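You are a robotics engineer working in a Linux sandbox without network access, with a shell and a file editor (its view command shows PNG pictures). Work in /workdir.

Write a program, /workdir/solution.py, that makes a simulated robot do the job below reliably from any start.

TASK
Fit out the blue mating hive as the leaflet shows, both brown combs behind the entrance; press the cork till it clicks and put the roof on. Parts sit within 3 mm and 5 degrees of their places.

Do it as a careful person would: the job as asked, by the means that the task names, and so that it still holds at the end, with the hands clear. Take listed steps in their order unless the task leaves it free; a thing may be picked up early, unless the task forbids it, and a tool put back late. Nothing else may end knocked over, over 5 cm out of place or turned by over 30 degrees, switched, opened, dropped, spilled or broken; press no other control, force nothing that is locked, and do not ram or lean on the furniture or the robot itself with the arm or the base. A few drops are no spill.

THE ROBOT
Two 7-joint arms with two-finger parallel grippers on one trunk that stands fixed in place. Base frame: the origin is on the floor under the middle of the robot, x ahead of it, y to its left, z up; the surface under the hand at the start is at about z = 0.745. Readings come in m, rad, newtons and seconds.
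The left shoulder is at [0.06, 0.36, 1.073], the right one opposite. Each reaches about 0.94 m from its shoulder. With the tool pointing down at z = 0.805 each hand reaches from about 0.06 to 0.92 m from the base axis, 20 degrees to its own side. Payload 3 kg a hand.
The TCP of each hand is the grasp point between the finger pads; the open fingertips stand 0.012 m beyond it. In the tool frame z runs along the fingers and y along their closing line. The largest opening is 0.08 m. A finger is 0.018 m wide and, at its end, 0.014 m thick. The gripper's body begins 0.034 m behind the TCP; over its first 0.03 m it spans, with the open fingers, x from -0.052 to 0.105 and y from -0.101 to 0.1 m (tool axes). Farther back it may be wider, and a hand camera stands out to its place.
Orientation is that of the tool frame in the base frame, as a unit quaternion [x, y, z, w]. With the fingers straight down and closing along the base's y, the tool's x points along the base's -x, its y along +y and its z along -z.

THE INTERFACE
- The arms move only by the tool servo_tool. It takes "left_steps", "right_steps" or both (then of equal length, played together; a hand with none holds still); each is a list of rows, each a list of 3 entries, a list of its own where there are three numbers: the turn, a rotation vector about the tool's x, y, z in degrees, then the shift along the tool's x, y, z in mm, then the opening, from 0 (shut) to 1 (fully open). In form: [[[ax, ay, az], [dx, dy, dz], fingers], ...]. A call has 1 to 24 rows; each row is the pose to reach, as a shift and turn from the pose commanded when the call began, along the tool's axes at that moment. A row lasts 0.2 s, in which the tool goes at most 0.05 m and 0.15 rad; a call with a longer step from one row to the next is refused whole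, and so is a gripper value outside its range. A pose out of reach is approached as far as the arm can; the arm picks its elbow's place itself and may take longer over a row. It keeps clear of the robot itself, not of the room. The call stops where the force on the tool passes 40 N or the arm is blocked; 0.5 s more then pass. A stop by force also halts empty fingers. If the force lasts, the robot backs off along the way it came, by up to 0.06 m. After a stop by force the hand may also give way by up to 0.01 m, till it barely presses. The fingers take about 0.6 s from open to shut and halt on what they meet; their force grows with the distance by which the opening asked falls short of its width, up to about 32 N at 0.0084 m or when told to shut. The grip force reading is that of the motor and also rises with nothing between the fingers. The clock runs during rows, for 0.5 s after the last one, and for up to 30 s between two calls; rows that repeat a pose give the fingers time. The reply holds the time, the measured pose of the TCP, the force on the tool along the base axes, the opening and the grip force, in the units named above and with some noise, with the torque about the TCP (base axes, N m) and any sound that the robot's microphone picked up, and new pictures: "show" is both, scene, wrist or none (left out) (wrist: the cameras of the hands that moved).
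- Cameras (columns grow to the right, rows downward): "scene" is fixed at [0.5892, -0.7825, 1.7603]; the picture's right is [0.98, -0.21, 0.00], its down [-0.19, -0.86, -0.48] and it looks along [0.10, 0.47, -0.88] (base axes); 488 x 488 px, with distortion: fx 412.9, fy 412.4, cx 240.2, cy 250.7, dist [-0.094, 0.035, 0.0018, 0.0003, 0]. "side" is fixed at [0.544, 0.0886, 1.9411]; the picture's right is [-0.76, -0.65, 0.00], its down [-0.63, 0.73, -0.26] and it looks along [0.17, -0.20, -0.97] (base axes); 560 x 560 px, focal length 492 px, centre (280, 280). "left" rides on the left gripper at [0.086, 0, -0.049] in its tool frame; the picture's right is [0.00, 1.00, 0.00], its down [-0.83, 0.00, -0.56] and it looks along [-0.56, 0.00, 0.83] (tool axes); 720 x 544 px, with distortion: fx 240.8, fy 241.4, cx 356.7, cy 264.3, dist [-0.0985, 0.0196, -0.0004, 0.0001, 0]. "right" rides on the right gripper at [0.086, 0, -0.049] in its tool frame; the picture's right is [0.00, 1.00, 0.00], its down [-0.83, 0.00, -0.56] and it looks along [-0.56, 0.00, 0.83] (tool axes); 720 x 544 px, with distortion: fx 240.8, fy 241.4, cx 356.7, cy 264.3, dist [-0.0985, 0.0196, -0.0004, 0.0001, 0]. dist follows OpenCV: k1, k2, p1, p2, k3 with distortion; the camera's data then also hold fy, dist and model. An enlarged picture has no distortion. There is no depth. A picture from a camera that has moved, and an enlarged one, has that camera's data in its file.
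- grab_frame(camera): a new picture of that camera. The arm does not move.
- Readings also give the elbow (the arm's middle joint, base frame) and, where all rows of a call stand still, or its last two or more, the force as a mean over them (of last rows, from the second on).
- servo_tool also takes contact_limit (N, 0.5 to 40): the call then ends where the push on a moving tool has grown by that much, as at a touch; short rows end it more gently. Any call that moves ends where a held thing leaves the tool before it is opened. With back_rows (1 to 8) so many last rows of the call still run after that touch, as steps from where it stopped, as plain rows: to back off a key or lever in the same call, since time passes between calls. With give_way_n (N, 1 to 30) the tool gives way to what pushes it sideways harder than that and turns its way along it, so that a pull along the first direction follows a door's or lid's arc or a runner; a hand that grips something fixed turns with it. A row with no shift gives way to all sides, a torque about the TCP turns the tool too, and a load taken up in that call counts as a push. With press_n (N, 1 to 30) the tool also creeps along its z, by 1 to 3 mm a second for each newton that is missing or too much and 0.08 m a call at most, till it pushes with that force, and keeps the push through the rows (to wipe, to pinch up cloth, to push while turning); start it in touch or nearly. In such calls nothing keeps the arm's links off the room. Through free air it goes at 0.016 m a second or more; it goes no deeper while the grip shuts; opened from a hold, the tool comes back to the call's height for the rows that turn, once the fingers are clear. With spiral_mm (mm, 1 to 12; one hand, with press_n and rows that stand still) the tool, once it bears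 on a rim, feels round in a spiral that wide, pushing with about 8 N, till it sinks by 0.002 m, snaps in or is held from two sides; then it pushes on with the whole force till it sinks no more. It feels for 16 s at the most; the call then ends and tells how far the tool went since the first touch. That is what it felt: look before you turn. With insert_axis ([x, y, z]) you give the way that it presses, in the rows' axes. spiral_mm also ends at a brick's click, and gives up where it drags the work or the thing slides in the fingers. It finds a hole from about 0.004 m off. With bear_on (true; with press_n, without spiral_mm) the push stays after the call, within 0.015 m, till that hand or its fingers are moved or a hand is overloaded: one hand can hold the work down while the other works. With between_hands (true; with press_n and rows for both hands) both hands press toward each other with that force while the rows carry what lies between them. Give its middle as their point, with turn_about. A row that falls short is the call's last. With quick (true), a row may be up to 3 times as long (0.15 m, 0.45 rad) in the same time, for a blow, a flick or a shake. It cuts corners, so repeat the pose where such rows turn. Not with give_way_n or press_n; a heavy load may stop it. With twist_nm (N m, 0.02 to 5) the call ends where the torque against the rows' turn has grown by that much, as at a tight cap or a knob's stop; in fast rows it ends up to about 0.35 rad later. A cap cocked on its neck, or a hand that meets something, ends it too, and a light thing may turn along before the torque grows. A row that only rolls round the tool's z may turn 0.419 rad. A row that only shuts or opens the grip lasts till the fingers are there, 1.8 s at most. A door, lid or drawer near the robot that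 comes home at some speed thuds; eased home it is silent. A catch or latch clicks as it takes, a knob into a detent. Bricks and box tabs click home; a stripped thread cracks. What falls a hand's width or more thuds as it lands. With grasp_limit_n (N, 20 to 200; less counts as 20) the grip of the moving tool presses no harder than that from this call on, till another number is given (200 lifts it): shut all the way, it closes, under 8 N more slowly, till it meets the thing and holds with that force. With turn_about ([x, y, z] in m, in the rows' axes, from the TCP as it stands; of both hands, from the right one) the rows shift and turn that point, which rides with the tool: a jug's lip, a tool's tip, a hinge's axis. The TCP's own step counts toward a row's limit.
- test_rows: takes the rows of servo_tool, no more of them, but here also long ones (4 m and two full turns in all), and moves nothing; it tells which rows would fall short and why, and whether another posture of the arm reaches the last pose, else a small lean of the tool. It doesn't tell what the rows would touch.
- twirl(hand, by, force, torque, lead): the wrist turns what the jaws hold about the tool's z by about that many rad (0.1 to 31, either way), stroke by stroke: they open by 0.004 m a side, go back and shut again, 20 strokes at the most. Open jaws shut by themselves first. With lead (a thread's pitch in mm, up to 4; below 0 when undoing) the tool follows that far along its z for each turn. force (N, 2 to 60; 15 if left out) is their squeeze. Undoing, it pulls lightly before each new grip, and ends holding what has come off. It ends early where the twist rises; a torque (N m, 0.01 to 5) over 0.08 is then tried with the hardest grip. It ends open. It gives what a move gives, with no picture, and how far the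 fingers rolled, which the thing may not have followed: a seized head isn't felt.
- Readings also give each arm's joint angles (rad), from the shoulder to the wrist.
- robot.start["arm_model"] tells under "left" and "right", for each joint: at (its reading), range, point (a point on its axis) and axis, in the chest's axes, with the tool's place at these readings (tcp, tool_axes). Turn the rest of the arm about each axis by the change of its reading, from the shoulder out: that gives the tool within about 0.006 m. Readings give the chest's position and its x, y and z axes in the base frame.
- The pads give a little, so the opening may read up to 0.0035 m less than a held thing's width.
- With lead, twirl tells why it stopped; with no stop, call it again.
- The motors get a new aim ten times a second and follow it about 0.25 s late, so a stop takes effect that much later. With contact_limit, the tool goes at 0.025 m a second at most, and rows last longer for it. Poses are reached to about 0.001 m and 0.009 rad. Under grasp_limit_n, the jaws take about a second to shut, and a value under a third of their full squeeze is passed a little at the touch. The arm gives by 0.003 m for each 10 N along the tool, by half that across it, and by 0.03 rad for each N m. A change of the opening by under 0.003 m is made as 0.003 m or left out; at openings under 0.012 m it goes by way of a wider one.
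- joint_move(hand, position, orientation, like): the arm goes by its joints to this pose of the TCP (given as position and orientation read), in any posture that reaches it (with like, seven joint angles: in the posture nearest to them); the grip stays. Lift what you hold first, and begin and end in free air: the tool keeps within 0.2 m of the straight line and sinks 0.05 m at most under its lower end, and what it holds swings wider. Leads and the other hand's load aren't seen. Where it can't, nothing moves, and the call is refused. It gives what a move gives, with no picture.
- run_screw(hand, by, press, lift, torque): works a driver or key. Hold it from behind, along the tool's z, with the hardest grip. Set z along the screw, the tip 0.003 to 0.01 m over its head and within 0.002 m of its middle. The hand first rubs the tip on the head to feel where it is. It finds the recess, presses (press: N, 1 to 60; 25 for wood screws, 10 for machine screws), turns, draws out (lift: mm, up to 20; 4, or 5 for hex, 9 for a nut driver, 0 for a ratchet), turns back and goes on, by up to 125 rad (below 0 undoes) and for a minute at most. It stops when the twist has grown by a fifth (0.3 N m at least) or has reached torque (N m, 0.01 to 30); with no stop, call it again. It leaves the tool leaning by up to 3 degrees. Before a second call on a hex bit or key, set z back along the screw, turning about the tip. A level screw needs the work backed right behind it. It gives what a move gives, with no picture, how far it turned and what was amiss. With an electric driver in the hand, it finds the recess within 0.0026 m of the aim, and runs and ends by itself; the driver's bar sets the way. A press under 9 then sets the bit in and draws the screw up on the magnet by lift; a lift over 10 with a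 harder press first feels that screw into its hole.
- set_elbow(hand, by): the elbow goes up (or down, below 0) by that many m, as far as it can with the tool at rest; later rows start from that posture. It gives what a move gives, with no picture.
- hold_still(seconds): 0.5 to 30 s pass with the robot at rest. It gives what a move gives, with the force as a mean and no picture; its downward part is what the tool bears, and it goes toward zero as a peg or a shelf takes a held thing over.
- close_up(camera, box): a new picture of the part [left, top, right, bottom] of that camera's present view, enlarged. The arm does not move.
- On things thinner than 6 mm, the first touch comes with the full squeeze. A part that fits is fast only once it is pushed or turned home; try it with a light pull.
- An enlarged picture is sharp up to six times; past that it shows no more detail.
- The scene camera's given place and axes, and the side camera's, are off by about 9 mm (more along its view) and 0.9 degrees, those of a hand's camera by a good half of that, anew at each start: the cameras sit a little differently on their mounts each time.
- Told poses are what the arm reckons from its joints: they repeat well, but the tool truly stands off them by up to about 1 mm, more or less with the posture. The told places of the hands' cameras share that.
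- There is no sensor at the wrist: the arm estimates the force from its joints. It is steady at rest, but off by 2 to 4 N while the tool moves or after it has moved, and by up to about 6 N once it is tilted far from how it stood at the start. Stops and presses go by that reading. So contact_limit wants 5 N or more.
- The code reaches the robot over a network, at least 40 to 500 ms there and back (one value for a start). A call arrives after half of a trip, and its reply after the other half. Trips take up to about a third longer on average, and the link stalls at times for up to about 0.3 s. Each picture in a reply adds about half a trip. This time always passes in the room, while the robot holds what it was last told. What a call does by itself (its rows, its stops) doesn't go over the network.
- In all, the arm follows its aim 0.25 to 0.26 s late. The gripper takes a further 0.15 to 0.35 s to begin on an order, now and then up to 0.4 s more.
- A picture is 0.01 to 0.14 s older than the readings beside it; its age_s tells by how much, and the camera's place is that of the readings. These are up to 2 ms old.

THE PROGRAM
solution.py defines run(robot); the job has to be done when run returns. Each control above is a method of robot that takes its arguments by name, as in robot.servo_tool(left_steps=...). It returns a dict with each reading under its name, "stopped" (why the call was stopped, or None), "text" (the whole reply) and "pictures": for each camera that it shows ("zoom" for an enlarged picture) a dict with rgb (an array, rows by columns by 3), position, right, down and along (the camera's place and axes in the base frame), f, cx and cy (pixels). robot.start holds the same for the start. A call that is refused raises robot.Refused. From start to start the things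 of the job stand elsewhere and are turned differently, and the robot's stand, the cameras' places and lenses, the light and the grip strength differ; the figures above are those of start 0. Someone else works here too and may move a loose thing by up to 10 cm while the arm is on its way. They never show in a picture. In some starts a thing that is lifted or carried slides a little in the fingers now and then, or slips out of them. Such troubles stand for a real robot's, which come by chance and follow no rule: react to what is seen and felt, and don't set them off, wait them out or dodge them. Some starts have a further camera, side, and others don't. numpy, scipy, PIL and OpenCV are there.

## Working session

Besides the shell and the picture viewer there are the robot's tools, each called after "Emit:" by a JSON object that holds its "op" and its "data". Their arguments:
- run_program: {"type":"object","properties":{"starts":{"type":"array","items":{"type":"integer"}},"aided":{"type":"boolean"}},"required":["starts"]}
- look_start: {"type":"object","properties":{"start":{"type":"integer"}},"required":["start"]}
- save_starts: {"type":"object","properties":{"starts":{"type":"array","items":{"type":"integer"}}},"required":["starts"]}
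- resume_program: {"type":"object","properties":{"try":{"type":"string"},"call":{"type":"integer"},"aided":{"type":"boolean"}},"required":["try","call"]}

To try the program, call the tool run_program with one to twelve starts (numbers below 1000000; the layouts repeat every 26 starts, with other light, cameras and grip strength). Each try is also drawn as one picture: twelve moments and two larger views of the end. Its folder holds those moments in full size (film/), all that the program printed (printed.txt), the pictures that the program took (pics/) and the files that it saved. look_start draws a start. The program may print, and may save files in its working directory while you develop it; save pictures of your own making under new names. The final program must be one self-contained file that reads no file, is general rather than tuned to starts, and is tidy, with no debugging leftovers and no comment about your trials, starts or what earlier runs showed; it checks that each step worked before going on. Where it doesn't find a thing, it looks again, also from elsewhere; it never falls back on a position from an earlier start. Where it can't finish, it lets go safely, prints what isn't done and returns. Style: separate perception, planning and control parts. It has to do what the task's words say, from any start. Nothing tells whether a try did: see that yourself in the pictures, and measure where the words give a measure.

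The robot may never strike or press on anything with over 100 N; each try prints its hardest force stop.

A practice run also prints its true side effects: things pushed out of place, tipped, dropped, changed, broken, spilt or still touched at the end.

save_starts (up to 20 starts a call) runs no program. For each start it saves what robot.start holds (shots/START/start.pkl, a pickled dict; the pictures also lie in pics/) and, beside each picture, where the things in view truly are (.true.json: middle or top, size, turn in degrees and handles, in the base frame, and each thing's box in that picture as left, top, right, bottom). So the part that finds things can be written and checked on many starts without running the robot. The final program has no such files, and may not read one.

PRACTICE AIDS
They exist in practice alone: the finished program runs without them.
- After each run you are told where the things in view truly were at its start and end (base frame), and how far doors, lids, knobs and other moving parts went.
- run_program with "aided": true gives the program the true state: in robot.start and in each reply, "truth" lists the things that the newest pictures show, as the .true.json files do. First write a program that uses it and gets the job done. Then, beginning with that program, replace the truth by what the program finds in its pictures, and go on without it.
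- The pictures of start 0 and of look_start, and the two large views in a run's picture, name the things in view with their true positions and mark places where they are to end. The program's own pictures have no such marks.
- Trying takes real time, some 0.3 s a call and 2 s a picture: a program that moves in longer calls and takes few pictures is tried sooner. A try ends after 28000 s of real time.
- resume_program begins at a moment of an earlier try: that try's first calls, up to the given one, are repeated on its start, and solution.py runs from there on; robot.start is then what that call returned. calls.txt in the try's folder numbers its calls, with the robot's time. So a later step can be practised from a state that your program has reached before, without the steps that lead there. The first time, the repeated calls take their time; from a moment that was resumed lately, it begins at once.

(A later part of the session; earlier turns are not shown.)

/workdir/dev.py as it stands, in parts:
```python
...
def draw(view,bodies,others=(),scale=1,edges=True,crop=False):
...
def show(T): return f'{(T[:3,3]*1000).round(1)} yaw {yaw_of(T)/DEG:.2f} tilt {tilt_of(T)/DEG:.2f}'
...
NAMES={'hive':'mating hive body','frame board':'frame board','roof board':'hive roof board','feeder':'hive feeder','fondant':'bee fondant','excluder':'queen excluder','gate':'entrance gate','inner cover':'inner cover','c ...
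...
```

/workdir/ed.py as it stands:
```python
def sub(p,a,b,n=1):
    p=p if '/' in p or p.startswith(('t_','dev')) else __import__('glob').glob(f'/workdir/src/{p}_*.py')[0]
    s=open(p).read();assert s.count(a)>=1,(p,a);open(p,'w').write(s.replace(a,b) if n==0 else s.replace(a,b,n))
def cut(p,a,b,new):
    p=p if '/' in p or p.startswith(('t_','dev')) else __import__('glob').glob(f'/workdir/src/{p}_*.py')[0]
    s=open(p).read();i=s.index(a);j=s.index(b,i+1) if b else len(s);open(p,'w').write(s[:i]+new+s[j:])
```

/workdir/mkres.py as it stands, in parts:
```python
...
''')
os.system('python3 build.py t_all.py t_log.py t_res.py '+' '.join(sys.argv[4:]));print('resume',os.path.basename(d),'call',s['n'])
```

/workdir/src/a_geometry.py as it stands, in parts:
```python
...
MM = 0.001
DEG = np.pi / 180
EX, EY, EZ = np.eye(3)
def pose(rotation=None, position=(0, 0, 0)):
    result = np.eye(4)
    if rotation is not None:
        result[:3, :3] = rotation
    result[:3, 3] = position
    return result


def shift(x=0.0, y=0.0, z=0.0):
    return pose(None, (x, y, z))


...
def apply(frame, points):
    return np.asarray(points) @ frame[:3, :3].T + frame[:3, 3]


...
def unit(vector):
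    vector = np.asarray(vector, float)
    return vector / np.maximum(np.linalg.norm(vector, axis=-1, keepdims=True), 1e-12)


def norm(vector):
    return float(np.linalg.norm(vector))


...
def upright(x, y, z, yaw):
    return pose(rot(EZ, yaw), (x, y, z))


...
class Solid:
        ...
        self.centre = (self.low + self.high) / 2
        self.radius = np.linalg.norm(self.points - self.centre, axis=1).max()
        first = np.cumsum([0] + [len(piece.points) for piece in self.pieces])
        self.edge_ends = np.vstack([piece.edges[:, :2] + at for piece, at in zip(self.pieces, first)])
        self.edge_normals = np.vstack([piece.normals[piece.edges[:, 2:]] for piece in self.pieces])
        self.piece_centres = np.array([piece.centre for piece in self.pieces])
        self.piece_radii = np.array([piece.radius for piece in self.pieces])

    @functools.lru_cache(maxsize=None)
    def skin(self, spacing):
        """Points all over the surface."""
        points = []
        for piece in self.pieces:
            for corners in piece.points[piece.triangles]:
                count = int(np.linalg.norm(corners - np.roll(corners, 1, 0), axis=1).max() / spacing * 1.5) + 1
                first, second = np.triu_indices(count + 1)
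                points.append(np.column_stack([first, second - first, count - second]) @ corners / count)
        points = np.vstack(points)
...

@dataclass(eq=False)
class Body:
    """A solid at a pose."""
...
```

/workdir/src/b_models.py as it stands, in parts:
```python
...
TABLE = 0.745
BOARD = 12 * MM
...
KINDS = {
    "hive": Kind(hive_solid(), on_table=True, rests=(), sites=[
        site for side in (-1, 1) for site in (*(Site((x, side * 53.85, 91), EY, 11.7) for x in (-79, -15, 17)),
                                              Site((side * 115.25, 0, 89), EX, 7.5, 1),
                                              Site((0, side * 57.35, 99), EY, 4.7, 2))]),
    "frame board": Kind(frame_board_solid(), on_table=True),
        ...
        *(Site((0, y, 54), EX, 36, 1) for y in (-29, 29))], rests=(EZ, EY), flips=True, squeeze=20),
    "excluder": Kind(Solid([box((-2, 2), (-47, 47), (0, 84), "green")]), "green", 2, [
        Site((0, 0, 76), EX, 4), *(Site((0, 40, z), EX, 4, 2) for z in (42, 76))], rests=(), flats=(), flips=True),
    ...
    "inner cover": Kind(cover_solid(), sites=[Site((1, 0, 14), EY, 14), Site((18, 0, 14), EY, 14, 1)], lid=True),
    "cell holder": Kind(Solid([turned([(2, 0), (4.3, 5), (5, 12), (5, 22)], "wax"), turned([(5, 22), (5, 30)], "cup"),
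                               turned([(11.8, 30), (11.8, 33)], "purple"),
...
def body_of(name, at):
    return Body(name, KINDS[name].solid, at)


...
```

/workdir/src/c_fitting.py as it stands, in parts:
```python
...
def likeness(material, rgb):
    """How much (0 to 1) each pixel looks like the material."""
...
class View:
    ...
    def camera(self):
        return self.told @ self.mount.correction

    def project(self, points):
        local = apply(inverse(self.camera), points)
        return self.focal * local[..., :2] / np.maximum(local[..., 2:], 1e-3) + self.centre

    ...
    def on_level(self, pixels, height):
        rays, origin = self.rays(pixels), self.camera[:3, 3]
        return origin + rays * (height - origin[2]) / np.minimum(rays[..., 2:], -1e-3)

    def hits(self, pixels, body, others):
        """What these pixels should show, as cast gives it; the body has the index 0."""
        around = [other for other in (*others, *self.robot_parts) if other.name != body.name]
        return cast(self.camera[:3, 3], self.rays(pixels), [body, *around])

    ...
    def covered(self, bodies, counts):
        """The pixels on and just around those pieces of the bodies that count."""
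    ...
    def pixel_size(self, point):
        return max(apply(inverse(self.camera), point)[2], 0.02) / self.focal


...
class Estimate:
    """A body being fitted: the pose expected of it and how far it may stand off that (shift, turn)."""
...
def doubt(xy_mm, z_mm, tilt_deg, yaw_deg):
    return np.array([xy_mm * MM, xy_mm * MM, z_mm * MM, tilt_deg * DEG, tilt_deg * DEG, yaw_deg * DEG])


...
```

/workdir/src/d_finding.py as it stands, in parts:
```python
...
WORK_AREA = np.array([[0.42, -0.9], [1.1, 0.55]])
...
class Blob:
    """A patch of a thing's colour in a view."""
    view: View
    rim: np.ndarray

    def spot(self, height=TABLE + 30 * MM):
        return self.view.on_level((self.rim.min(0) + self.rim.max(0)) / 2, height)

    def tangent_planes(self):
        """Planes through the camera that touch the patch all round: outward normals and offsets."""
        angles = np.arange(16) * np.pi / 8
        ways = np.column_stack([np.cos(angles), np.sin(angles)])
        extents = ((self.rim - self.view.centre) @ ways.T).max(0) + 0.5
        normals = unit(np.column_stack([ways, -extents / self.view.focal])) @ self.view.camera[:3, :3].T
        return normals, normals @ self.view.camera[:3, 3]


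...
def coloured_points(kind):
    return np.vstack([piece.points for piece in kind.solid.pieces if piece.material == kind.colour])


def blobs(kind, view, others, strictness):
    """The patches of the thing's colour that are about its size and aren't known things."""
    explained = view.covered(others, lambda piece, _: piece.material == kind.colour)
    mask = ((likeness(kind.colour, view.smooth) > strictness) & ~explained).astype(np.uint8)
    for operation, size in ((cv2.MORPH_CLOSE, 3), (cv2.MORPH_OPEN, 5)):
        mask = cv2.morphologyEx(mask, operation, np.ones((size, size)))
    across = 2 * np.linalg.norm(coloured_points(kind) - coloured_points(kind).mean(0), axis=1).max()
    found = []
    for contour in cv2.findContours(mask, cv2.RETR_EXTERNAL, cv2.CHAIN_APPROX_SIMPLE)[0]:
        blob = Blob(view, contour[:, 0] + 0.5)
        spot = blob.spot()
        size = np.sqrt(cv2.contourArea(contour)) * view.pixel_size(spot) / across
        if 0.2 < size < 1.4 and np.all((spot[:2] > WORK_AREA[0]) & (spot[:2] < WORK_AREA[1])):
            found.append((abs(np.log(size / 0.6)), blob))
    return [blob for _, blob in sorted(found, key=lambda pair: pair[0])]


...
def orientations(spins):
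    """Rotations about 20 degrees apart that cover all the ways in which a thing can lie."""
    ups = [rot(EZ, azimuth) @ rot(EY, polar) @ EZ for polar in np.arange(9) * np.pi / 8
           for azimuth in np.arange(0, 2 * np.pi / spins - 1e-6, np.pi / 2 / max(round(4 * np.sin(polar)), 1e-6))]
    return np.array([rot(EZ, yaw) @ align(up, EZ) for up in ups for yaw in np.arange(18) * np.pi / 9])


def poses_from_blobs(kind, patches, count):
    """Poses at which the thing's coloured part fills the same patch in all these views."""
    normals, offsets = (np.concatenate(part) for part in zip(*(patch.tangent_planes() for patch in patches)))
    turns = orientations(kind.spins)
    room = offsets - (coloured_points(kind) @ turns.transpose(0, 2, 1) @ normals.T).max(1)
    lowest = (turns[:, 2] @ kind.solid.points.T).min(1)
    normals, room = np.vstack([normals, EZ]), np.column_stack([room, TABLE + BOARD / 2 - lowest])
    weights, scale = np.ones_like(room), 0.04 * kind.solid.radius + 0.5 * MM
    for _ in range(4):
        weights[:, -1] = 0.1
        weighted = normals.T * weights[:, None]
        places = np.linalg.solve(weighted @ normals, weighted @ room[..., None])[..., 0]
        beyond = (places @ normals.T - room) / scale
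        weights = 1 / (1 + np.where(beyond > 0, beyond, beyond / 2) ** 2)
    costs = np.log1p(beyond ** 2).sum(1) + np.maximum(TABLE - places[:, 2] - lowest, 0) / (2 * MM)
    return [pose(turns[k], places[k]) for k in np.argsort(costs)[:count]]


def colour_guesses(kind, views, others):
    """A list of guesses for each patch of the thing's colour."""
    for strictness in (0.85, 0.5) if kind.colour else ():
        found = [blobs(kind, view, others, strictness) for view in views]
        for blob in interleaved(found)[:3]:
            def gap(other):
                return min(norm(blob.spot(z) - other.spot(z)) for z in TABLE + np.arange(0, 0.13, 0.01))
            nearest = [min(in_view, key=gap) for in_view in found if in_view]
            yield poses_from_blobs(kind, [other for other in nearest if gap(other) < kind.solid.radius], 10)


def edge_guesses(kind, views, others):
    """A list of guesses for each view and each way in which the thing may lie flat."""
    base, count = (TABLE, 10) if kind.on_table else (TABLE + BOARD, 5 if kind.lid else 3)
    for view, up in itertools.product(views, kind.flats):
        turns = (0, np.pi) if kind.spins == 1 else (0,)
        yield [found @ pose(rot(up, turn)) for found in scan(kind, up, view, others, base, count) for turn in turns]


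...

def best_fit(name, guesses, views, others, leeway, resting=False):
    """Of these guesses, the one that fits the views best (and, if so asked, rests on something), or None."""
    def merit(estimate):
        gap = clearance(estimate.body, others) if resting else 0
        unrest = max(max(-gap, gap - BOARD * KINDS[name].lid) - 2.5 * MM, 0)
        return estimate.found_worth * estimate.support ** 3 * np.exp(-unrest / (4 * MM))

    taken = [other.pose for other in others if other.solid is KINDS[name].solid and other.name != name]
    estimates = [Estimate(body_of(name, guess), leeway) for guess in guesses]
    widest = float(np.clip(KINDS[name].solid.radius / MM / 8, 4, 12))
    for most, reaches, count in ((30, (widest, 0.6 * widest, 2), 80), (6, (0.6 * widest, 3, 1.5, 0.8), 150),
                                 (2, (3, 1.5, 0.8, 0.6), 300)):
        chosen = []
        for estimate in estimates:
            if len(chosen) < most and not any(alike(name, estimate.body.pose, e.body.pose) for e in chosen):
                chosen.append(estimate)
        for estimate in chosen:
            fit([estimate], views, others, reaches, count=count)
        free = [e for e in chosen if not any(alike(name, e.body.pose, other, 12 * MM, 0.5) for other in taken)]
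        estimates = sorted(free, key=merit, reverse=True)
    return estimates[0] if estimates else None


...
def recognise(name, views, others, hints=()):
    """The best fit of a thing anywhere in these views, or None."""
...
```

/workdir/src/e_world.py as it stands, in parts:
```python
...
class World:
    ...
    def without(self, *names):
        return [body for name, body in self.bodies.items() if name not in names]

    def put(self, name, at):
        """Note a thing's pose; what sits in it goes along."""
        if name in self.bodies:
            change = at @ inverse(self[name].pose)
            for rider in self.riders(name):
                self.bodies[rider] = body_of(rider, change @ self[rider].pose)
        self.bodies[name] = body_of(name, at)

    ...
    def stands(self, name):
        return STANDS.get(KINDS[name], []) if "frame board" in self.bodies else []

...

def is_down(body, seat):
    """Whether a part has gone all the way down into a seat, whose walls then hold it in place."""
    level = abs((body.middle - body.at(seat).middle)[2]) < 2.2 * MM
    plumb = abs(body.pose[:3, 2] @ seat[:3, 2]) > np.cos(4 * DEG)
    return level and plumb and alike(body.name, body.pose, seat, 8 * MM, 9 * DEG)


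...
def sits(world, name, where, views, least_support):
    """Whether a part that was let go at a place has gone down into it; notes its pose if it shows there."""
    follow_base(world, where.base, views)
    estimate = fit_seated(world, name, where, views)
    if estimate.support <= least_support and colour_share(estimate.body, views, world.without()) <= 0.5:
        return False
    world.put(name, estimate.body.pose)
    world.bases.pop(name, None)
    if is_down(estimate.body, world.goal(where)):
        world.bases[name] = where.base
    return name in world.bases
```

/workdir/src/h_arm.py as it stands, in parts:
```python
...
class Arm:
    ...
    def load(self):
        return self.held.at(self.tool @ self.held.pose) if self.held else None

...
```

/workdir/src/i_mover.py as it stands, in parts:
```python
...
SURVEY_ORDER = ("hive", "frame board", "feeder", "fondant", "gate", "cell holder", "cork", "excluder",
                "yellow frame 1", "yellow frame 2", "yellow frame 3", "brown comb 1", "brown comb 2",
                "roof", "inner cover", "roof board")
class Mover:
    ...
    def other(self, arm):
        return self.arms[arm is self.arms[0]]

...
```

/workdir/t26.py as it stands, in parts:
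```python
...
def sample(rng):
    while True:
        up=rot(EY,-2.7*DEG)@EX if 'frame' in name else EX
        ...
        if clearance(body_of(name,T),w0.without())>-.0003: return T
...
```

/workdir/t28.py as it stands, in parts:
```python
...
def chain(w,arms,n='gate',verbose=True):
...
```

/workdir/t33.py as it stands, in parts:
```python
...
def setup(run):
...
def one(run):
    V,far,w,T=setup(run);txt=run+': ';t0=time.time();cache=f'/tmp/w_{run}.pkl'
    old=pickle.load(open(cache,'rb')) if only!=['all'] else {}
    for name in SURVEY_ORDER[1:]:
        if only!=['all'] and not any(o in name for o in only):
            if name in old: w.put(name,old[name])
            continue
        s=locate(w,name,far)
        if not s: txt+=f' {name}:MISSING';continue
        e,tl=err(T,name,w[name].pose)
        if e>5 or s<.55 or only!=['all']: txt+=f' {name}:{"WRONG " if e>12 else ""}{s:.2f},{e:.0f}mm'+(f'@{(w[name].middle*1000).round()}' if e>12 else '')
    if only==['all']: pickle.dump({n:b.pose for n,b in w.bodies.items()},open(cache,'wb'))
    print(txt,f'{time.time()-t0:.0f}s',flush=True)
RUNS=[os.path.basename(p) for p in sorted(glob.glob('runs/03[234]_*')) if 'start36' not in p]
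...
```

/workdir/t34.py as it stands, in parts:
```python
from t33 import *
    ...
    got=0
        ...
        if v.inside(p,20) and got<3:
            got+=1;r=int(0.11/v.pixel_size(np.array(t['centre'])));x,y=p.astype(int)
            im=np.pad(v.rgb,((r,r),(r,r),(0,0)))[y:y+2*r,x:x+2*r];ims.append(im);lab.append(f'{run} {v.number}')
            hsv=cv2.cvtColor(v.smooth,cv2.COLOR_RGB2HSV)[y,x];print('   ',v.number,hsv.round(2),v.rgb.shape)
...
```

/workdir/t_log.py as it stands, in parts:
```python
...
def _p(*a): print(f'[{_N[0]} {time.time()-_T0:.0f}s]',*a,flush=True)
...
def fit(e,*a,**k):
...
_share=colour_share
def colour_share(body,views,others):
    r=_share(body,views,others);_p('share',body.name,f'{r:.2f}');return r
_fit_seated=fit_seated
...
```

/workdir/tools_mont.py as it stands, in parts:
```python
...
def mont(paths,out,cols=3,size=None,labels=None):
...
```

View /workdir/v/m.png

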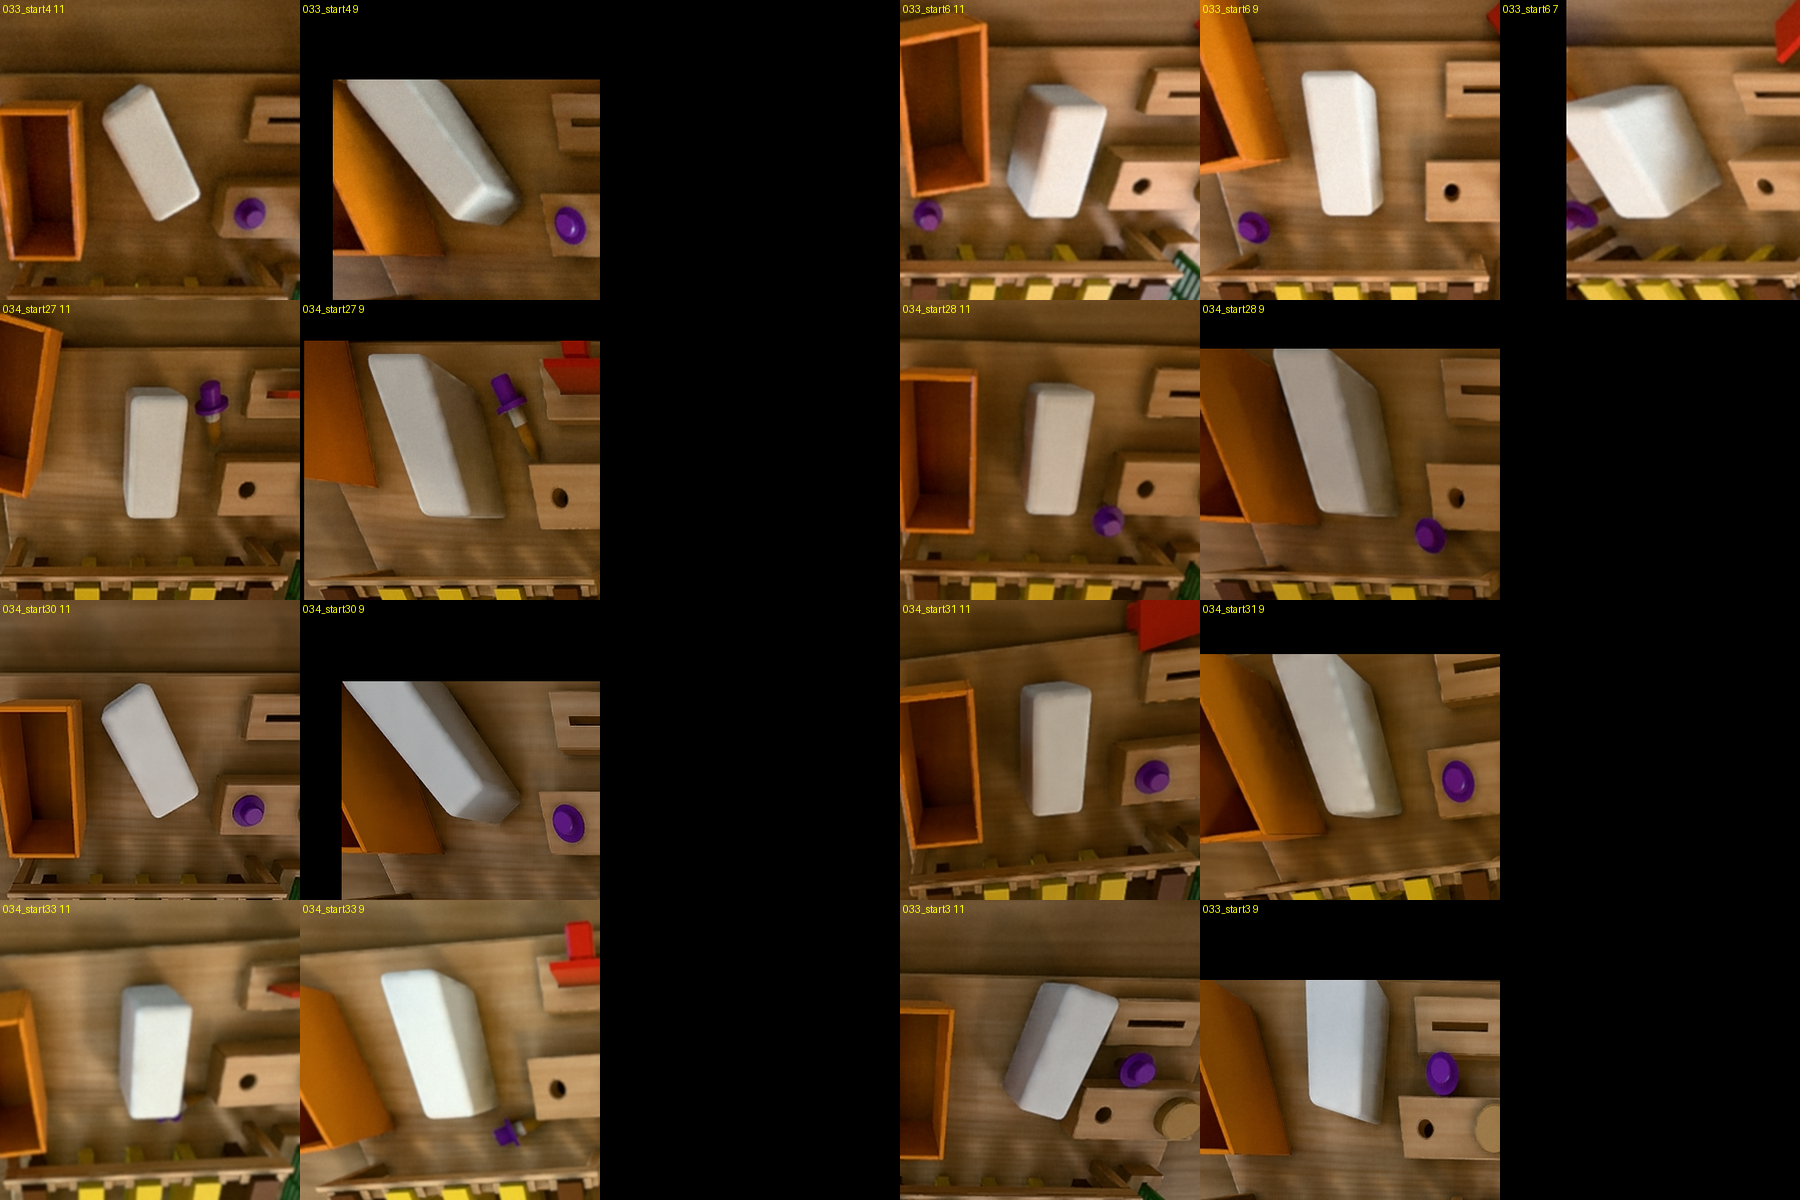

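```bash
cd /workdir; cat > t35.py <<'E'
from t33 import *
name=sys.argv[1];kind=KINDS[name]
for run in sys.argv[2:]:
    V,far,w,T=setup(run);t=T[NAMES[name]][0];old=pickle.load(open(f'/tmp/w_{run}.pkl','rb'))
    for n in SURVEY_ORDER[1:SURVEY_ORDER.index(name)]:
        if n in old: w.put(n,old[n])
    others=w.without(name);c=np.array(t['centre'])
    d=lambda g:int(norm(apply(g,kind.solid.centre)-c)/MM)
    print(run,t['tilt'],'edge',[[d(g) for g in l] for l in edge_guesses(kind,far,others)])
    for st in (.85,.5): print('   blobs',st,[[int(norm(b.spot()[:2]-c[:2])/MM) for b in blobs(kind,v,others,st)] for v in far])
    print('   col',[[d(g) for g in l][:3] for l in colour_guesses(kind,far,others)])
    if t['tilt']<5:
        e=Estimate(body_of(name,upright(*c,t['yaw']*DEG)@shift(*-kind.solid.centre)),doubt(20,10,15,15));fit([e],far,others,(4,3,2,1,.6));print('   from truth',e.support,e.expected_worth,d(e.body.pose))
    b=recognise(name,far,others);print('   best',b.support,b.expected_worth,d(b.body.pose),show(b.body.pose))
E
python3 t35.py fondant 033_start4 033_start6 034_start27 034_start28 034_start30 034_start31 034_start33; python3 t35.py feeder 033_start4 034_start26
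```

```text
033_start4 0 edge [[742, 1099, 753], [985, 978, 747], [816, 429, 412], [171, 181, 148], [140, 150, 160]]
   blobs 0.85 [[720], [1053, 1123, 918, 629, 506, 758], [436], [405, 23, 267], [5]]
   blobs 0.5 [[], [1051, 628, 369, 1154, 485], [341], [345, 400, 24, 356], [4, 321]]
   col [[742, 742, 738], [991, 991, 988], [428, 442, 442], [984, 984, 982], [334, 334, 334], [334, 334, 334]]
   from truth 0.8400473777207735 218.00966564043165 1
   best 0.22154254630006304 301.1887277573302 749 [922.7 120.4 753.7] yaw 169.17 tilt 7.08
033_start6 0 edge [[754, 736, 944], [890, 894, 841], [139, 134, 144], [134, 146, 144], [84, 148, 154]]
   blobs 0.85 [[743], [377], [393, 35, 374, 491, 492, 361], [566, 10], [12, 228, 212, 525]]
   blobs 0.5 [[], [], [391, 32], [567, 10, 481], [233, 12, 441, 541, 470]]
   col [[763, 763, 770], [400, 401, 397], [300, 301, 302], [293, 293, 297], [510, 510, 519], [183, 179, 178]]
   from truth 0.8738316070358856 358.1394831490196 1
   best 0.24556882196358112 380.80756431515266 183 [ 860.4 -373.6  845.2] yaw 137.72 tilt 133.75
034_start27 0 edge [[906, 649, 911], [386, 390, 396], [148, 825, 230], [141, 130, 150], [135, 149, 157]]
   blobs 0.85 [[], [652, 345, 1094], [633, 448, 342, 260, 1033, 676, 786, 409, 411], [30, 328, 635], [451, 8, 299]]
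   blobs 0.5 [[787], [1143, 323, 673, 1101, 1136, 232], [443, 1062, 1049, 344, 682], [29, 634, 363], [7, 349, 450]]
   col [[648, 649, 651], [578, 577, 577], [7, 7, 14], [786, 789, 789], [1067, 1063, 1050], [402, 402, 401]]
   from truth 0.7447312373882181 271.4427021211925 1
   best 0.469812502180928 273.4433055981823 11 [ 658.6 -560.   823.9] yaw -94.64 tilt 152.28
034_start28 0 edge [[620, 752, 604], [388, 943, 393], [136, 823, 225], [146, 140, 151], [94, 123, 143]]
   blobs 0.85 [[657], [665, 1113, 464, 421], [865, 382, 552, 707], [29, 377, 397, 271], [9, 564, 295, 397]]
   blobs 0.5 [[651], [664, 1104, 357, 493, 334], [866, 1025], [27, 417, 749], [9, 454, 567, 300, 602]]
   col [[661, 660, 660], [685, 683, 683], [830, 831, 831], [685, 685, 683], [685, 685, 683], [828, 830, 830]]
   from truth 0.5948617604380698 268.82461809706217 2
   best 0.31270288973604593 318.0075672961717 746 [869.9 169.  757.4] yaw 2.12 tilt 7.09
034_start30 0 edge [[817, 649, 665], [749, 766, 417], [242, 167, 154], [166, 182, 151], [141, 172, 155]]
   blobs 0.85 [[723], [460, 1112, 759, 494, 427], [520], [29, 406, 652], [2, 600, 392]]
   blobs 0.5 [[723], [1171, 362, 760, 1148], [344, 518], [27, 354, 329], [2, 305, 268]]
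   col [[739, 739, 736], [435, 435, 436], [461, 461, 457], [740, 740, 736], [1094, 1091, 1105], [323, 316, 320]]
   from truth 0.7746651481396459 211.23208430327412 2
   best 0.2965331917956267 324.2064295026211 812 [824.9 223.3 747.9] yaw 179.15 tilt 2.68
034_start31 0 edge [[668, 868, 833], [888, 905, 948], [795, 136, 154], [155, 132, 128], [92, 150, 122]]
   blobs 0.85 [[748], [440, 485, 515, 928], [450, 445], [442, 26, 371, 378], [9, 448, 318]]
   blobs 0.5 [[502, 741], [1125, 945, 357], [504, 404], [24, 405], [8]]
   col [[749, 749, 749], [427, 427, 424], [416, 416, 421], [559, 551, 558], [1028, 1033, 1036], [476, 476, 476]]
   from truth 0.626755374834406 281.45457763375316 1
   best 0.2613152508367895 284.20708493652097 424 [1043.7 -454.7  785.5] yaw 81.75 tilt 83.75
034_start33 0 edge [[687, 879, 923], [930, 946, 934], [138, 135, 331], [155, 165, 401], [151, 154, 137]]
   blobs 0.85 [[686], [1106, 708, 428], [333, 406, 1013, 412], [22, 327, 362, 438], [9, 373, 390]]
   blobs 0.5 [[452, 701], [927, 357, 319], [19], [20, 256], [10, 241]]
   col [[704, 706, 706], [895, 896, 891], [326, 323, 320], [459, 457, 445], [919, 917, 917], [14, 12, 13]]
   from truth 0.8086460777550762 296.5501947871371 1
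   best 0.37434038457046387 304.837151581145 10 [ 706.4 -524.3  830.9] yaw 167.77 tilt 164.67
033_start4 0 edge [[745, 649, 884], [664, 959, 976], [232, 240, 617], [154, 172, 182], [1, 130, 139]]
   blobs 0.85 [[1092, 1142, 1107, 1240, 1035], [950, 991, 993, 832, 573], [585, 425, 198], [22, 215, 186], [7, 290, 170, 144, 84, 185, 169, 142]]
   blobs 0.5 [[762, 729, 804], [1087, 783, 588, 776, 477, 831, 969, 766, 704], [736, 194, 756, 181, 258, 206, 504, 676, 201, 846], [46, 210, 276, 363, 125, 274, 177, 290, 162], [239, 82, 240]]
   col [[1060, 1060, 1061], [920, 928, 935], [548, 547, 546], [755, 758, 758], [1056, 1056, 1026], [728, 727, 727]]
   from truth 0.509640402900337 424.90983090418024 1
   best 0.514953792254654 524.1203769889262 549 [ 523.2 -153.7  794.7] yaw -171.40 tilt 91.58
034_start26 90 edge [[991, 1087, 885], [985, 1004, 897], [342, 240, 330], [280, 284, 231], [295, 275, 283]]
   blobs 0.85 [[1129], [702, 1121, 1100], [314, 566, 356], [33, 333, 290], [4, 260, 134]]
   blobs 0.5 [[], [1105, 647, 968, 845, 494, 935, 959], [683, 289, 459, 311, 293, 326, 868], [188, 37, 292, 340, 247, 285, 207], [212, 42, 185, 254, 127, 271, 321, 381]]
   col [[1108, 1108, 1102], [696, 696, 695], [351, 351, 333], [1102, 1094, 1088], [670, 666, 667], [187, 187, 186]]
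   best 0.26421515124533873 472.51868768574775 293 [ 817.4 -405.6  842.7] yaw -150.49 tilt 177.30
```

```bash
cd /workdir; cat > t36.py <<'E'
from t33 import *
name=sys.argv[1];kind=KINDS[name];ims=[];lab=[]
for run in sys.argv[2:]:
    V,far,w,T=setup(run);t=T[NAMES[name]][0];old=pickle.load(open(f'/tmp/w_{run}.pkl','rb'))
    for n in SURVEY_ORDER[1:SURVEY_ORDER.index(name)]:
        if n in old: w.put(n,old[n])
    others=w.without(name);b=recognise(name,far,others);print(b.support)
    for v in far[2:]: ims.append(draw(v,[b.body],others));lab.append(f'{run} {v.number}')
mont(ims,'v/m.png',3,600,lab)
E
python3 t36.py feeder 033_start4 034_start26
```

```text
0.514953792254654
0.26421515124533873
```

View /workdir/v/m.png

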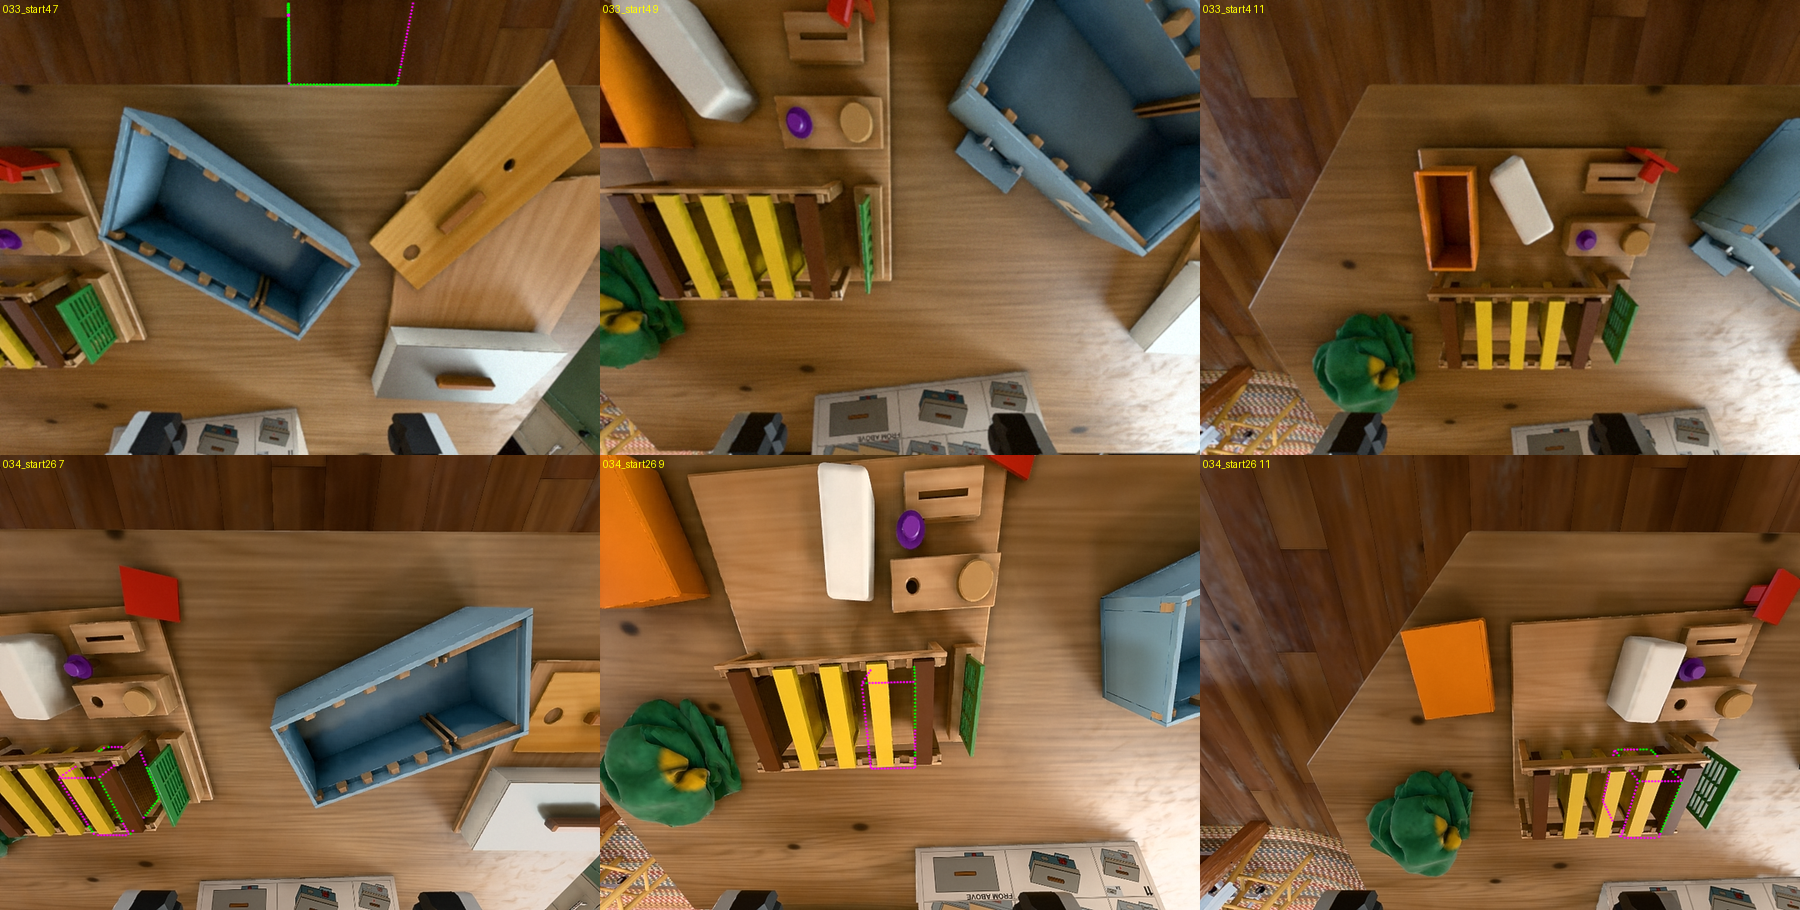

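```bash
cd /workdir; cat > t37.py <<'E'
from t33 import *
rows={}
def feats(kind,b):
    v=b.view;c=(b.rim-0.5).astype(np.int32);m=np.zeros(v.size[::-1],np.uint8);cv2.fillPoly(m,[c],1)
    L=likeness(kind.colour,v.smooth)
    ring=(cv2.dilate(m,np.ones((17,17)))>cv2.dilate(m,np.ones((7,7))))
    across = 2 * np.linalg.norm(coloured_points(kind) - coloured_points(kind).mean(0), axis=1).max()
    size=np.sqrt(cv2.contourArea(c))*v.pixel_size(b.spot())/across
    sol=cv2.contourArea(c)/cv2.contourArea(cv2.convexHull(c))
    return size,sol,L[m>0].mean(),L[ring].mean()
def one(run):
    V,far,w,T=setup(run);old=pickle.load(open(f'/tmp/w_{run}.pkl','rb'));out=[]
    w.put('frame board',old['frame board'])
    for name in ('feeder','fondant','gate','cell holder','excluder'):
        kind=KINDS[name];c=np.array(T[NAMES[name]][0]['centre'])
        for v in far:
            for st in (.85,.5):
                for b in blobs(kind,v,w.without(),st):
                    p=v.project(c);ok=cv2.pointPolygonTest(cv2.convexHull(b.rim.astype(np.float32)),tuple(map(float,p)),True)>-6-25*(name=='cell holder')
                    out.append((run,name,st,v.number,ok,*feats(kind,b)))
    return out
with Pool(2) as p: R=sum(p.map(one,RUNS,1),[])
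pickle.dump(R,open('/tmp/blobs.pkl','wb'))
for name in ('feeder','fondant','gate','cell holder','excluder'):
    for st in (.85,.5):
        for ok in (True,False):
            A=np.array([r[5:] for r in R if r[1]==name and r[2]==st and r[4]==ok])
            if len(A): print(name,st,ok,len(A),*(np.percentile(A[:,k],(10,50,90)).round(2) for k in range(4)))
E
export OMP_NUM_THREADS=1 OPENBLAS_NUM_THREADS=1; time python3 t37.py
```

```text
feeder 0.85 True 32 [0.43 0.56 0.74] [0.61 0.82 0.94] [0.93 0.98 0.99] [0.19 0.3  0.48]
feeder 0.85 False 243 [0.21 0.29 0.54] [0.56 0.72 0.9 ] [0.9  0.92 0.96] [0.24 0.61 0.73]
feeder 0.5 True 32 [0.63 0.75 1.04] [0.54 0.76 0.97] [0.76 0.85 0.92] [0.05 0.13 0.23]
feeder 0.5 False 426 [0.22 0.33 0.83] [0.57 0.78 0.94] [0.6  0.72 0.85] [0.04 0.19 0.35]
fondant 0.85 True 39 [0.6  0.71 0.77] [0.91 0.97 0.98] [0.99 1.   1.  ] [0.01 0.06 0.21]
fondant 0.85 False 189 [0.23 0.5  1.12] [0.54 0.82 0.94] [0.91 0.97 1.  ] [0.08 0.3  0.58]
fondant 0.5 True 40 [0.63 0.72 0.81] [0.93 0.97 0.98] [0.93 0.97 0.99] [0.   0.02 0.09]
fondant 0.5 False 180 [0.25 0.66 1.21] [0.4  0.78 0.94] [0.61 0.77 0.96] [0.04 0.17 0.3 ]
gate 0.85 True 42 [0.28 0.43 0.56] [0.73 0.93 0.97] [0.99 1.   1.  ] [0.   0.   0.08]
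gate 0.85 False 37 [0.21 0.32 0.48] [0.65 0.88 0.95] [0.97 0.99 1.  ] [0.03 0.13 0.25]
gate 0.5 True 43 [0.29 0.43 0.56] [0.77 0.9  0.97] [0.95 0.99 0.99] [0.   0.   0.03]
gate 0.5 False 49 [0.26 0.4  0.92] [0.73 0.92 0.96] [0.67 0.89 0.97] [0.   0.03 0.1 ]
cell holder 0.85 True 48 [0.42 0.68 0.86] [0.85 0.96 0.99] [0.99 1.   1.  ] [0.   0.   0.02]
cell holder 0.5 True 48 [0.47 0.72 0.87] [0.89 0.97 0.98] [0.94 0.98 0.99] [0.   0.   0.01]
excluder 0.85 True 46 [0.27 0.48 0.63] [0.77 0.95 0.97] [0.97 0.99 1.  ] [0.   0.   0.08]
excluder 0.85 False 52 [0.28 0.9  1.13] [0.63 0.77 0.92] [0.86 0.99 1.  ] [0.01 0.08 0.35]
excluder 0.5 True 52 [0.27 0.48 0.65] [0.86 0.95 0.98] [0.88 0.97 0.99] [0.   0.   0.02]
excluder 0.5 False 51 [0.38 1.06 1.23] [0.74 0.84 0.96] [0.76 0.93 0.98] [0.   0.01 0.08]
real	0m15.725s
user	0m27.639s
sys	0m2.490s
```

```bash
cd /workdir; python3 - <<'E'
import pickle,numpy as np
R=pickle.load(open('/tmp/blobs.pkl','rb'))
for nm,f in (('A',lambda s,so,i,r:(i-r)**2*so**2*np.exp(-np.log(s/.65)**2/2/.6**2)),('B',lambda s,so,i,r:(i-r)**2*so*np.exp(-np.log(s/.62)**2/2/.5**2)),('C',lambda s,so,i,r:(i-r)*i**2*so**2*np.exp(-np.log(s/.62)**2/2/.5**2))):
  for name in ('feeder','fondant','gate','cell holder','excluder'):
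    out=[]
    for run in sorted({r[0] for r in R}):
        L=sorted([(-f(*r[5:]),r[4]) for r in R if r[0]==run and r[1]==name]);ok=[k for k,l in enumerate(L) if l[1]]
        out.append(ok[0] if ok else -1)
    print(nm,name,out)
E
```

```text
A feeder [0, 0, 0, 0, 0, 1, 0, 4, 0, 3, 0, 4, 1, 0, 2, 0, 0]
A fondant [0, 0, 0, 0, 0, 0, 0, 0, 0, 0, 0, 0, 0, 0, 0, 0, 1]
A gate [0, 0, 0, 0, 0, 0, 0, 0, 0, 0, 1, 0, 0, 0, 0, 0, 3]
A cell holder [0, 0, 0, 0, 0, 0, 0, 0, 0, 0, 0, 0, 0, 0, 0, 0, 0]
A excluder [0, 0, 0, 0, 0, 0, 0, 0, 0, 0, 0, 0, 0, 0, 0, 0, 0]
B feeder [0, 0, 0, 0, 0, 1, 1, 2, 0, 2, 0, 3, 2, 0, 3, 0, 1]
B fondant [0, 0, 0, 0, 0, 0, 0, 0, 0, 0, 0, 0, 0, 0, 0, 0, 1]
B gate [0, 0, 0, 0, 0, 0, 0, 0, 0, 0, 0, 0, 0, 0, 0, 0, 1]
B cell holder [0, 0, 0, 0, 0, 0, 0, 0, 0, 0, 0, 0, 0, 0, 0, 0, 0]
B excluder [0, 0, 0, 0, 0, 0, 0, 0, 0, 0, 0, 0, 0, 0, 0, 0, 0]
C feeder [0, 0, 0, 0, 0, 0, 0, 3, 0, 2, 0, 4, 0, 0, 2, 0, 0]
C fondant [0, 0, 0, 0, 0, 0, 0, 0, 0, 0, 0, 0, 0, 0, 0, 0, 0]
C gate [0, 0, 0, 0, 0, 0, 0, 0, 0, 0, 0, 0, 0, 0, 0, 0, 2]
C cell holder [0, 0, 0, 0, 0, 0, 0, 0, 0, 0, 0, 0, 0, 0, 0, 0, 0]
C excluder [0, 0, 0, 0, 0, 0, 0, 0, 0, 0, 0, 0, 0, 0, 0, 0, 0]
```

```bash
cd /workdir; python3 - <<'E'
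from ed import *
sub('d','''    view: View
    rim: np.ndarray

    def spot(self, height=TABLE + 30 * MM):
        return self.view.on_level((self.rim.min(0) + self.rim.max(0)) / 2, height)
''','''    view: View
    rim: np.ndarray
    promise: float = 0.0    # how pure, compact and well sized it is, and how it stands out

    def spot(self, height=TABLE + 30 * MM):
        return self.view.on_level((self.rim.min(0) + self.rim.max(0)) / 2, height)

    def gap(self, other):
        """How near the lines of sight to two patches pass each other, over the table."""
        heights = TABLE + np.arange(0, 0.13, 0.01)[:, None]
        return np.linalg.norm(self.spot(heights) - other.spot(heights), axis=1).min()
''')
sub('d','''        extents = ((self.rim - self.view.centre) @ ways.T).max(0) + 0.5
        normals = unit(np.column_stack([ways, -extents / self.view.focal])) @ self.view.camera[:3, :3].T
''','''        tips = self.rim[(self.rim @ ways.T).argmax(0)]
        extents = ((tips - self.view.centre) * ways).sum(1) + 0.5
        normals = unit(np.column_stack([ways, -extents / self.view.focal])) @ self.view.camera[:3, :3].T
        normals = normals[self.view.inside(tips, 2) | (self.view.inside(tips, 2).sum() < 6)]
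''')
cut('d','def blobs(','@functools.lru_cache(maxsize=None)\ndef orientations','''def purity(like, contour):
    """The mean likeness inside a contour, and in a ring round it."""
    low = np.maximum(contour.min((0, 1)) - 9, 0)
    part = like[tuple(map(slice, low[::-1], contour.max((0, 1))[::-1] + 10))]
    inside = cv2.fillPoly(np.zeros(part.shape, np.uint8), [contour - low], 1)
    ring = cv2.dilate(inside, np.ones((17, 17))) > cv2.dilate(inside, np.ones((7, 7)))
    return part[inside > 0].mean(), part[ring].sum() / max(ring.sum(), 1)


def blobs(kind, view, others):
    """The patches of the thing's colour that are about its size and aren't known things."""
    like, found = likeness(kind.colour, view.smooth), []
    explained = view.covered(others, lambda piece, _: piece.material == kind.colour)
    across = 2 * np.linalg.norm(coloured_points(kind) - coloured_points(kind).mean(0), axis=1).max()
    for strictness in (0.97, 0.85, 0.5):
        mask = ((like > strictness) & ~explained).astype(np.uint8)
        for operation, size in ((cv2.MORPH_CLOSE, 3), (cv2.MORPH_OPEN, 5)):
            mask = cv2.morphologyEx(mask, operation, np.ones((size, size)))
        for contour in cv2.findContours(mask, cv2.RETR_EXTERNAL, cv2.CHAIN_APPROX_SIMPLE)[0]:
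            blob, area = Blob(view, contour[:, 0] + 0.5), cv2.contourArea(contour)
            spot = blob.spot()
            size = np.sqrt(area) * view.pixel_size(spot) / across
            if 0.2 < size < 1.4 and np.all((spot[:2] > WORK_AREA[0]) & (spot[:2] < WORK_AREA[1])):
                inside, around = purity(like, contour)
                compactness = area / cv2.contourArea(cv2.convexHull(contour))
                blob.promise = (inside - around) * (inside * compactness) ** 2 * np.exp(-2 * np.log(size / 0.62) ** 2)
                found.append(blob)
    return found


''')
cut('d','def poses_from_blobs(','def edge_guesses(','''def poses_from_blobs(kind, patches, count):
    """Two lists of poses at which the thing's coloured part fills these patches: lying square, and lying any way."""
    normals, offsets = (np.concatenate(part) for part in zip(*(patch.tangent_planes() for patch in patches)))
    turns = orientations(kind.spins)
    room = offsets - (coloured_points(kind) @ turns.transpose(0, 2, 1) @ normals.T).max(1)
    lowest = (turns[:, 2] @ kind.solid.points.T).min(1)
    normals, room = np.vstack([normals, EZ]), np.column_stack([room, TABLE + BOARD / 2 - lowest])
    weights, scale = np.ones_like(room), 0.04 * kind.solid.radius + 0.5 * MM
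    for _ in range(4):
        weights[:, -1] = 0.1
        weighted = normals.T * weights[:, None]
        places = np.linalg.solve(weighted @ normals, weighted @ room[..., None])[..., 0]
        beyond = (places @ normals.T - room) / scale
        weights = 1 / (1 + np.where(beyond > 0, beyond, beyond / 2) ** 2)
    costs = np.log1p(beyond ** 2).sum(1) + np.maximum(TABLE - places[:, 2] - lowest, 0) / (2 * MM)
    order = np.argsort(costs)
    square = order[np.abs(turns[order, 2]).max(1) > 0.99]
    return [[pose(turns[k], places[k]) for k in ranked[:count]] for ranked in (square, order)]


def colour_guesses(kind, views, others):
    """Lists of guesses for the most promising patches of the thing's colour."""
    found = [blobs(kind, view, others) for view in views] if kind.colour else []
    ranked = sorted(itertools.chain(*found), key=lambda blob: -blob.promise)
    for rank in range(4):
        if ranked:
            same = [blob for blob in ranked if ranked[0].gap(blob) < 0.7 * kind.solid.radius]
            partners = list({blob.view: blob for blob in reversed(same)}.values())
            for patches in [partners, same[:1]][:min(len(partners), 2)]:
                yield from poses_from_blobs(kind, patches, 8 >> rank)
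            ranked = [blob for blob in ranked if blob not in same]


''')
sub('d','@dataclass\nclass Blob','@dataclass(eq=False)\nclass Blob')
sub('d','''def best_fit(name, guesses''','''def colour_share(body, views, others, facing=-1.0):
    """How much of a body's coloured surface (where it faces upward more than this) has that colour in the views."""
    colour, values = KINDS[body.name].colour, []
    for view in views if colour else ():
        pixels = view.project(apply(body.pose, body.solid.skin(body.solid.radius / 5)))
        pixels = pixels[view.inside(pixels)]
        _, normal, material, owner = view.hits(pixels, body, others)
        shown = (owner == 0) & (normal[:, 2] > facing) & (material == colour)
        if shown.any():
            values += list(likeness(colour, view.sample(view.smooth, pixels[shown])))
    return sum(values) / (len(values) + 2)


def best_fit(name, guesses''')
sub('d','''        return estimate.found_worth * estimate.support ** 3 * np.exp(-unrest / (4 * MM))
''','''        tint = colour_share(estimate.body, views, others) if resting else 1
        return estimate.found_worth * estimate.support ** 3 * np.exp(-unrest / (4 * MM)) * (0.1 + tint) ** 2
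''')
sub('d','((30, (widest','((45, (widest')
cut('e','def colour_share(','def is_down(','')
sub('e','colour_share(estimate.body, views, world.without())','colour_share(estimate.body, views, world.without(), 0.7)')
sub('t_log.py','''def colour_share(body,views,others):
    r=_share(body,views,others);_p('share',body.name,f'{r:.2f}');return r''','''def colour_share(body,views,others,*a):
    r=_share(body,views,others,*a)
    if a:_p('share',body.name,f'{r:.2f}')
    return r''')
E
sed -i 's/if e>5 or s<.55 or only/tint=colour_share(w[name],far,w.without()) if KINDS[name].colour else 1\n        if tint<.7: txt+=f" {name}:tint {tint:.2f}"\n        if e>5 or s<.5 or only/' t33.py
export OMP_NUM_THREADS=1 OPENBLAS_NUM_THREADS=1; time python3 t33.py all
```

```text
032_start8:  cell holder:tint 0.49 cell holder:WRONG 0.43,26mm@[ 797. -446.  774.] 29s
032_start2:  39s
033_start1:  29s
033_start3:  33s
033_start4:  37s
033_start6:  feeder:tint 0.70 cell holder:tint 0.56 yellow frame 2:tint 0.68 39s
034_start26:  excluder:tint 0.69 37s
034_start27:  fondant:tint 0.68 gate:tint 0.69 cell holder:tint 0.52 yellow frame 3:0.46,1mm 32s
034_start28:  fondant:tint 0.57 cell holder:tint 0.65 yellow frame 1:0.48,1mm 32s
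034_start29:  38s
034_start30:  30s
034_start31:  fondant:tint 0.67 32s
034_start32:  cell holder:tint 0.65 38s
034_start33:  cell holder:tint 0.38 cell holder:0.56,12mm 33s
034_start34:  fondant:tint 0.61 cell holder:MISSING excluder:tint 0.63 37s
034_start37:  feeder:tint 0.67 37s
034_start38:  fondant:tint 0.69 32s
real	5m6.460s
user	9m43.302s
sys	0m5.101s
```

```bash
cd /workdir; sed -i 's/r=int(0.11/r=int(float(os.environ.get("R",.11))/' t34.py; R=0.06 python3 t34.py 'cell holder' 032_start8 034_start34 034_start33 034_start27;  python3 t35.py 'cell holder' 032_start8 2>&1 | tail -5
```

```text
032_start8 {'name': 'queen cell holder', 'centre': [0.777, -0.432, 0.766], 'size': [0.024, 0.023, 0.047], 'yaw': -134.0, 'tilt': 74, 'foot_top_z': [0.748, 0.784]}
    11 [ 36.66   0.23 123.04] (546, 720, 3)
    9 [ 36.77   0.18 150.08] (546, 720, 3)
    7 [ 35.57   0.64 109.47] (546, 720, 3)
034_start34 {'name': 'queen cell holder', 'centre': [0.777, -0.432, 0.766], 'size': [0.024, 0.023, 0.047], 'yaw': -134.0, 'tilt': 74, 'foot_top_z': [0.748, 0.784]}
    11 [ 36.17   0.37 106.58] (546, 720, 3)
    9 [ 31.85   0.57 104.84] (546, 720, 3)
    7 [31.56  0.9  72.71] (546, 720, 3)
034_start33 {'name': 'queen cell holder', 'centre': [0.757, -0.492, 0.766], 'size': [0.024, 0.023, 0.047], 'yaw': -161.0, 'tilt': 74, 'foot_top_z': [0.748, 0.784]}
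    11 [ 38.3    0.18 145.33] (546, 720, 3)
    9 [ 38.13   0.22 123.07] (546, 720, 3)
    7 [ 32.75   0.48 197.32] (546, 720, 3)
034_start27 {'name': 'queen cell holder', 'centre': [0.638, -0.518, 0.766], 'size': [0.024, 0.023, 0.047], 'yaw': -45.0, 'tilt': 74, 'foot_top_z': [0.744, 0.789]}
    11 [332.15   0.33 106.67] (546, 720, 3)
    9 [ 34.     0.32 138.61] (546, 720, 3)
Traceback (most recent call last):
  File "/workdir/t35.py", line 10, in <module>
    for st in (.85,.5): print('   blobs',st,[[int(norm(b.spot()[:2]-c[:2])/MM) for b in blobs(kind,v,others,st)] for v in far])
                                                                                        ~~~~~^^^^^^^^^^^^^^^^^^
TypeError: blobs() takes 3 positional arguments but 4 were given
```

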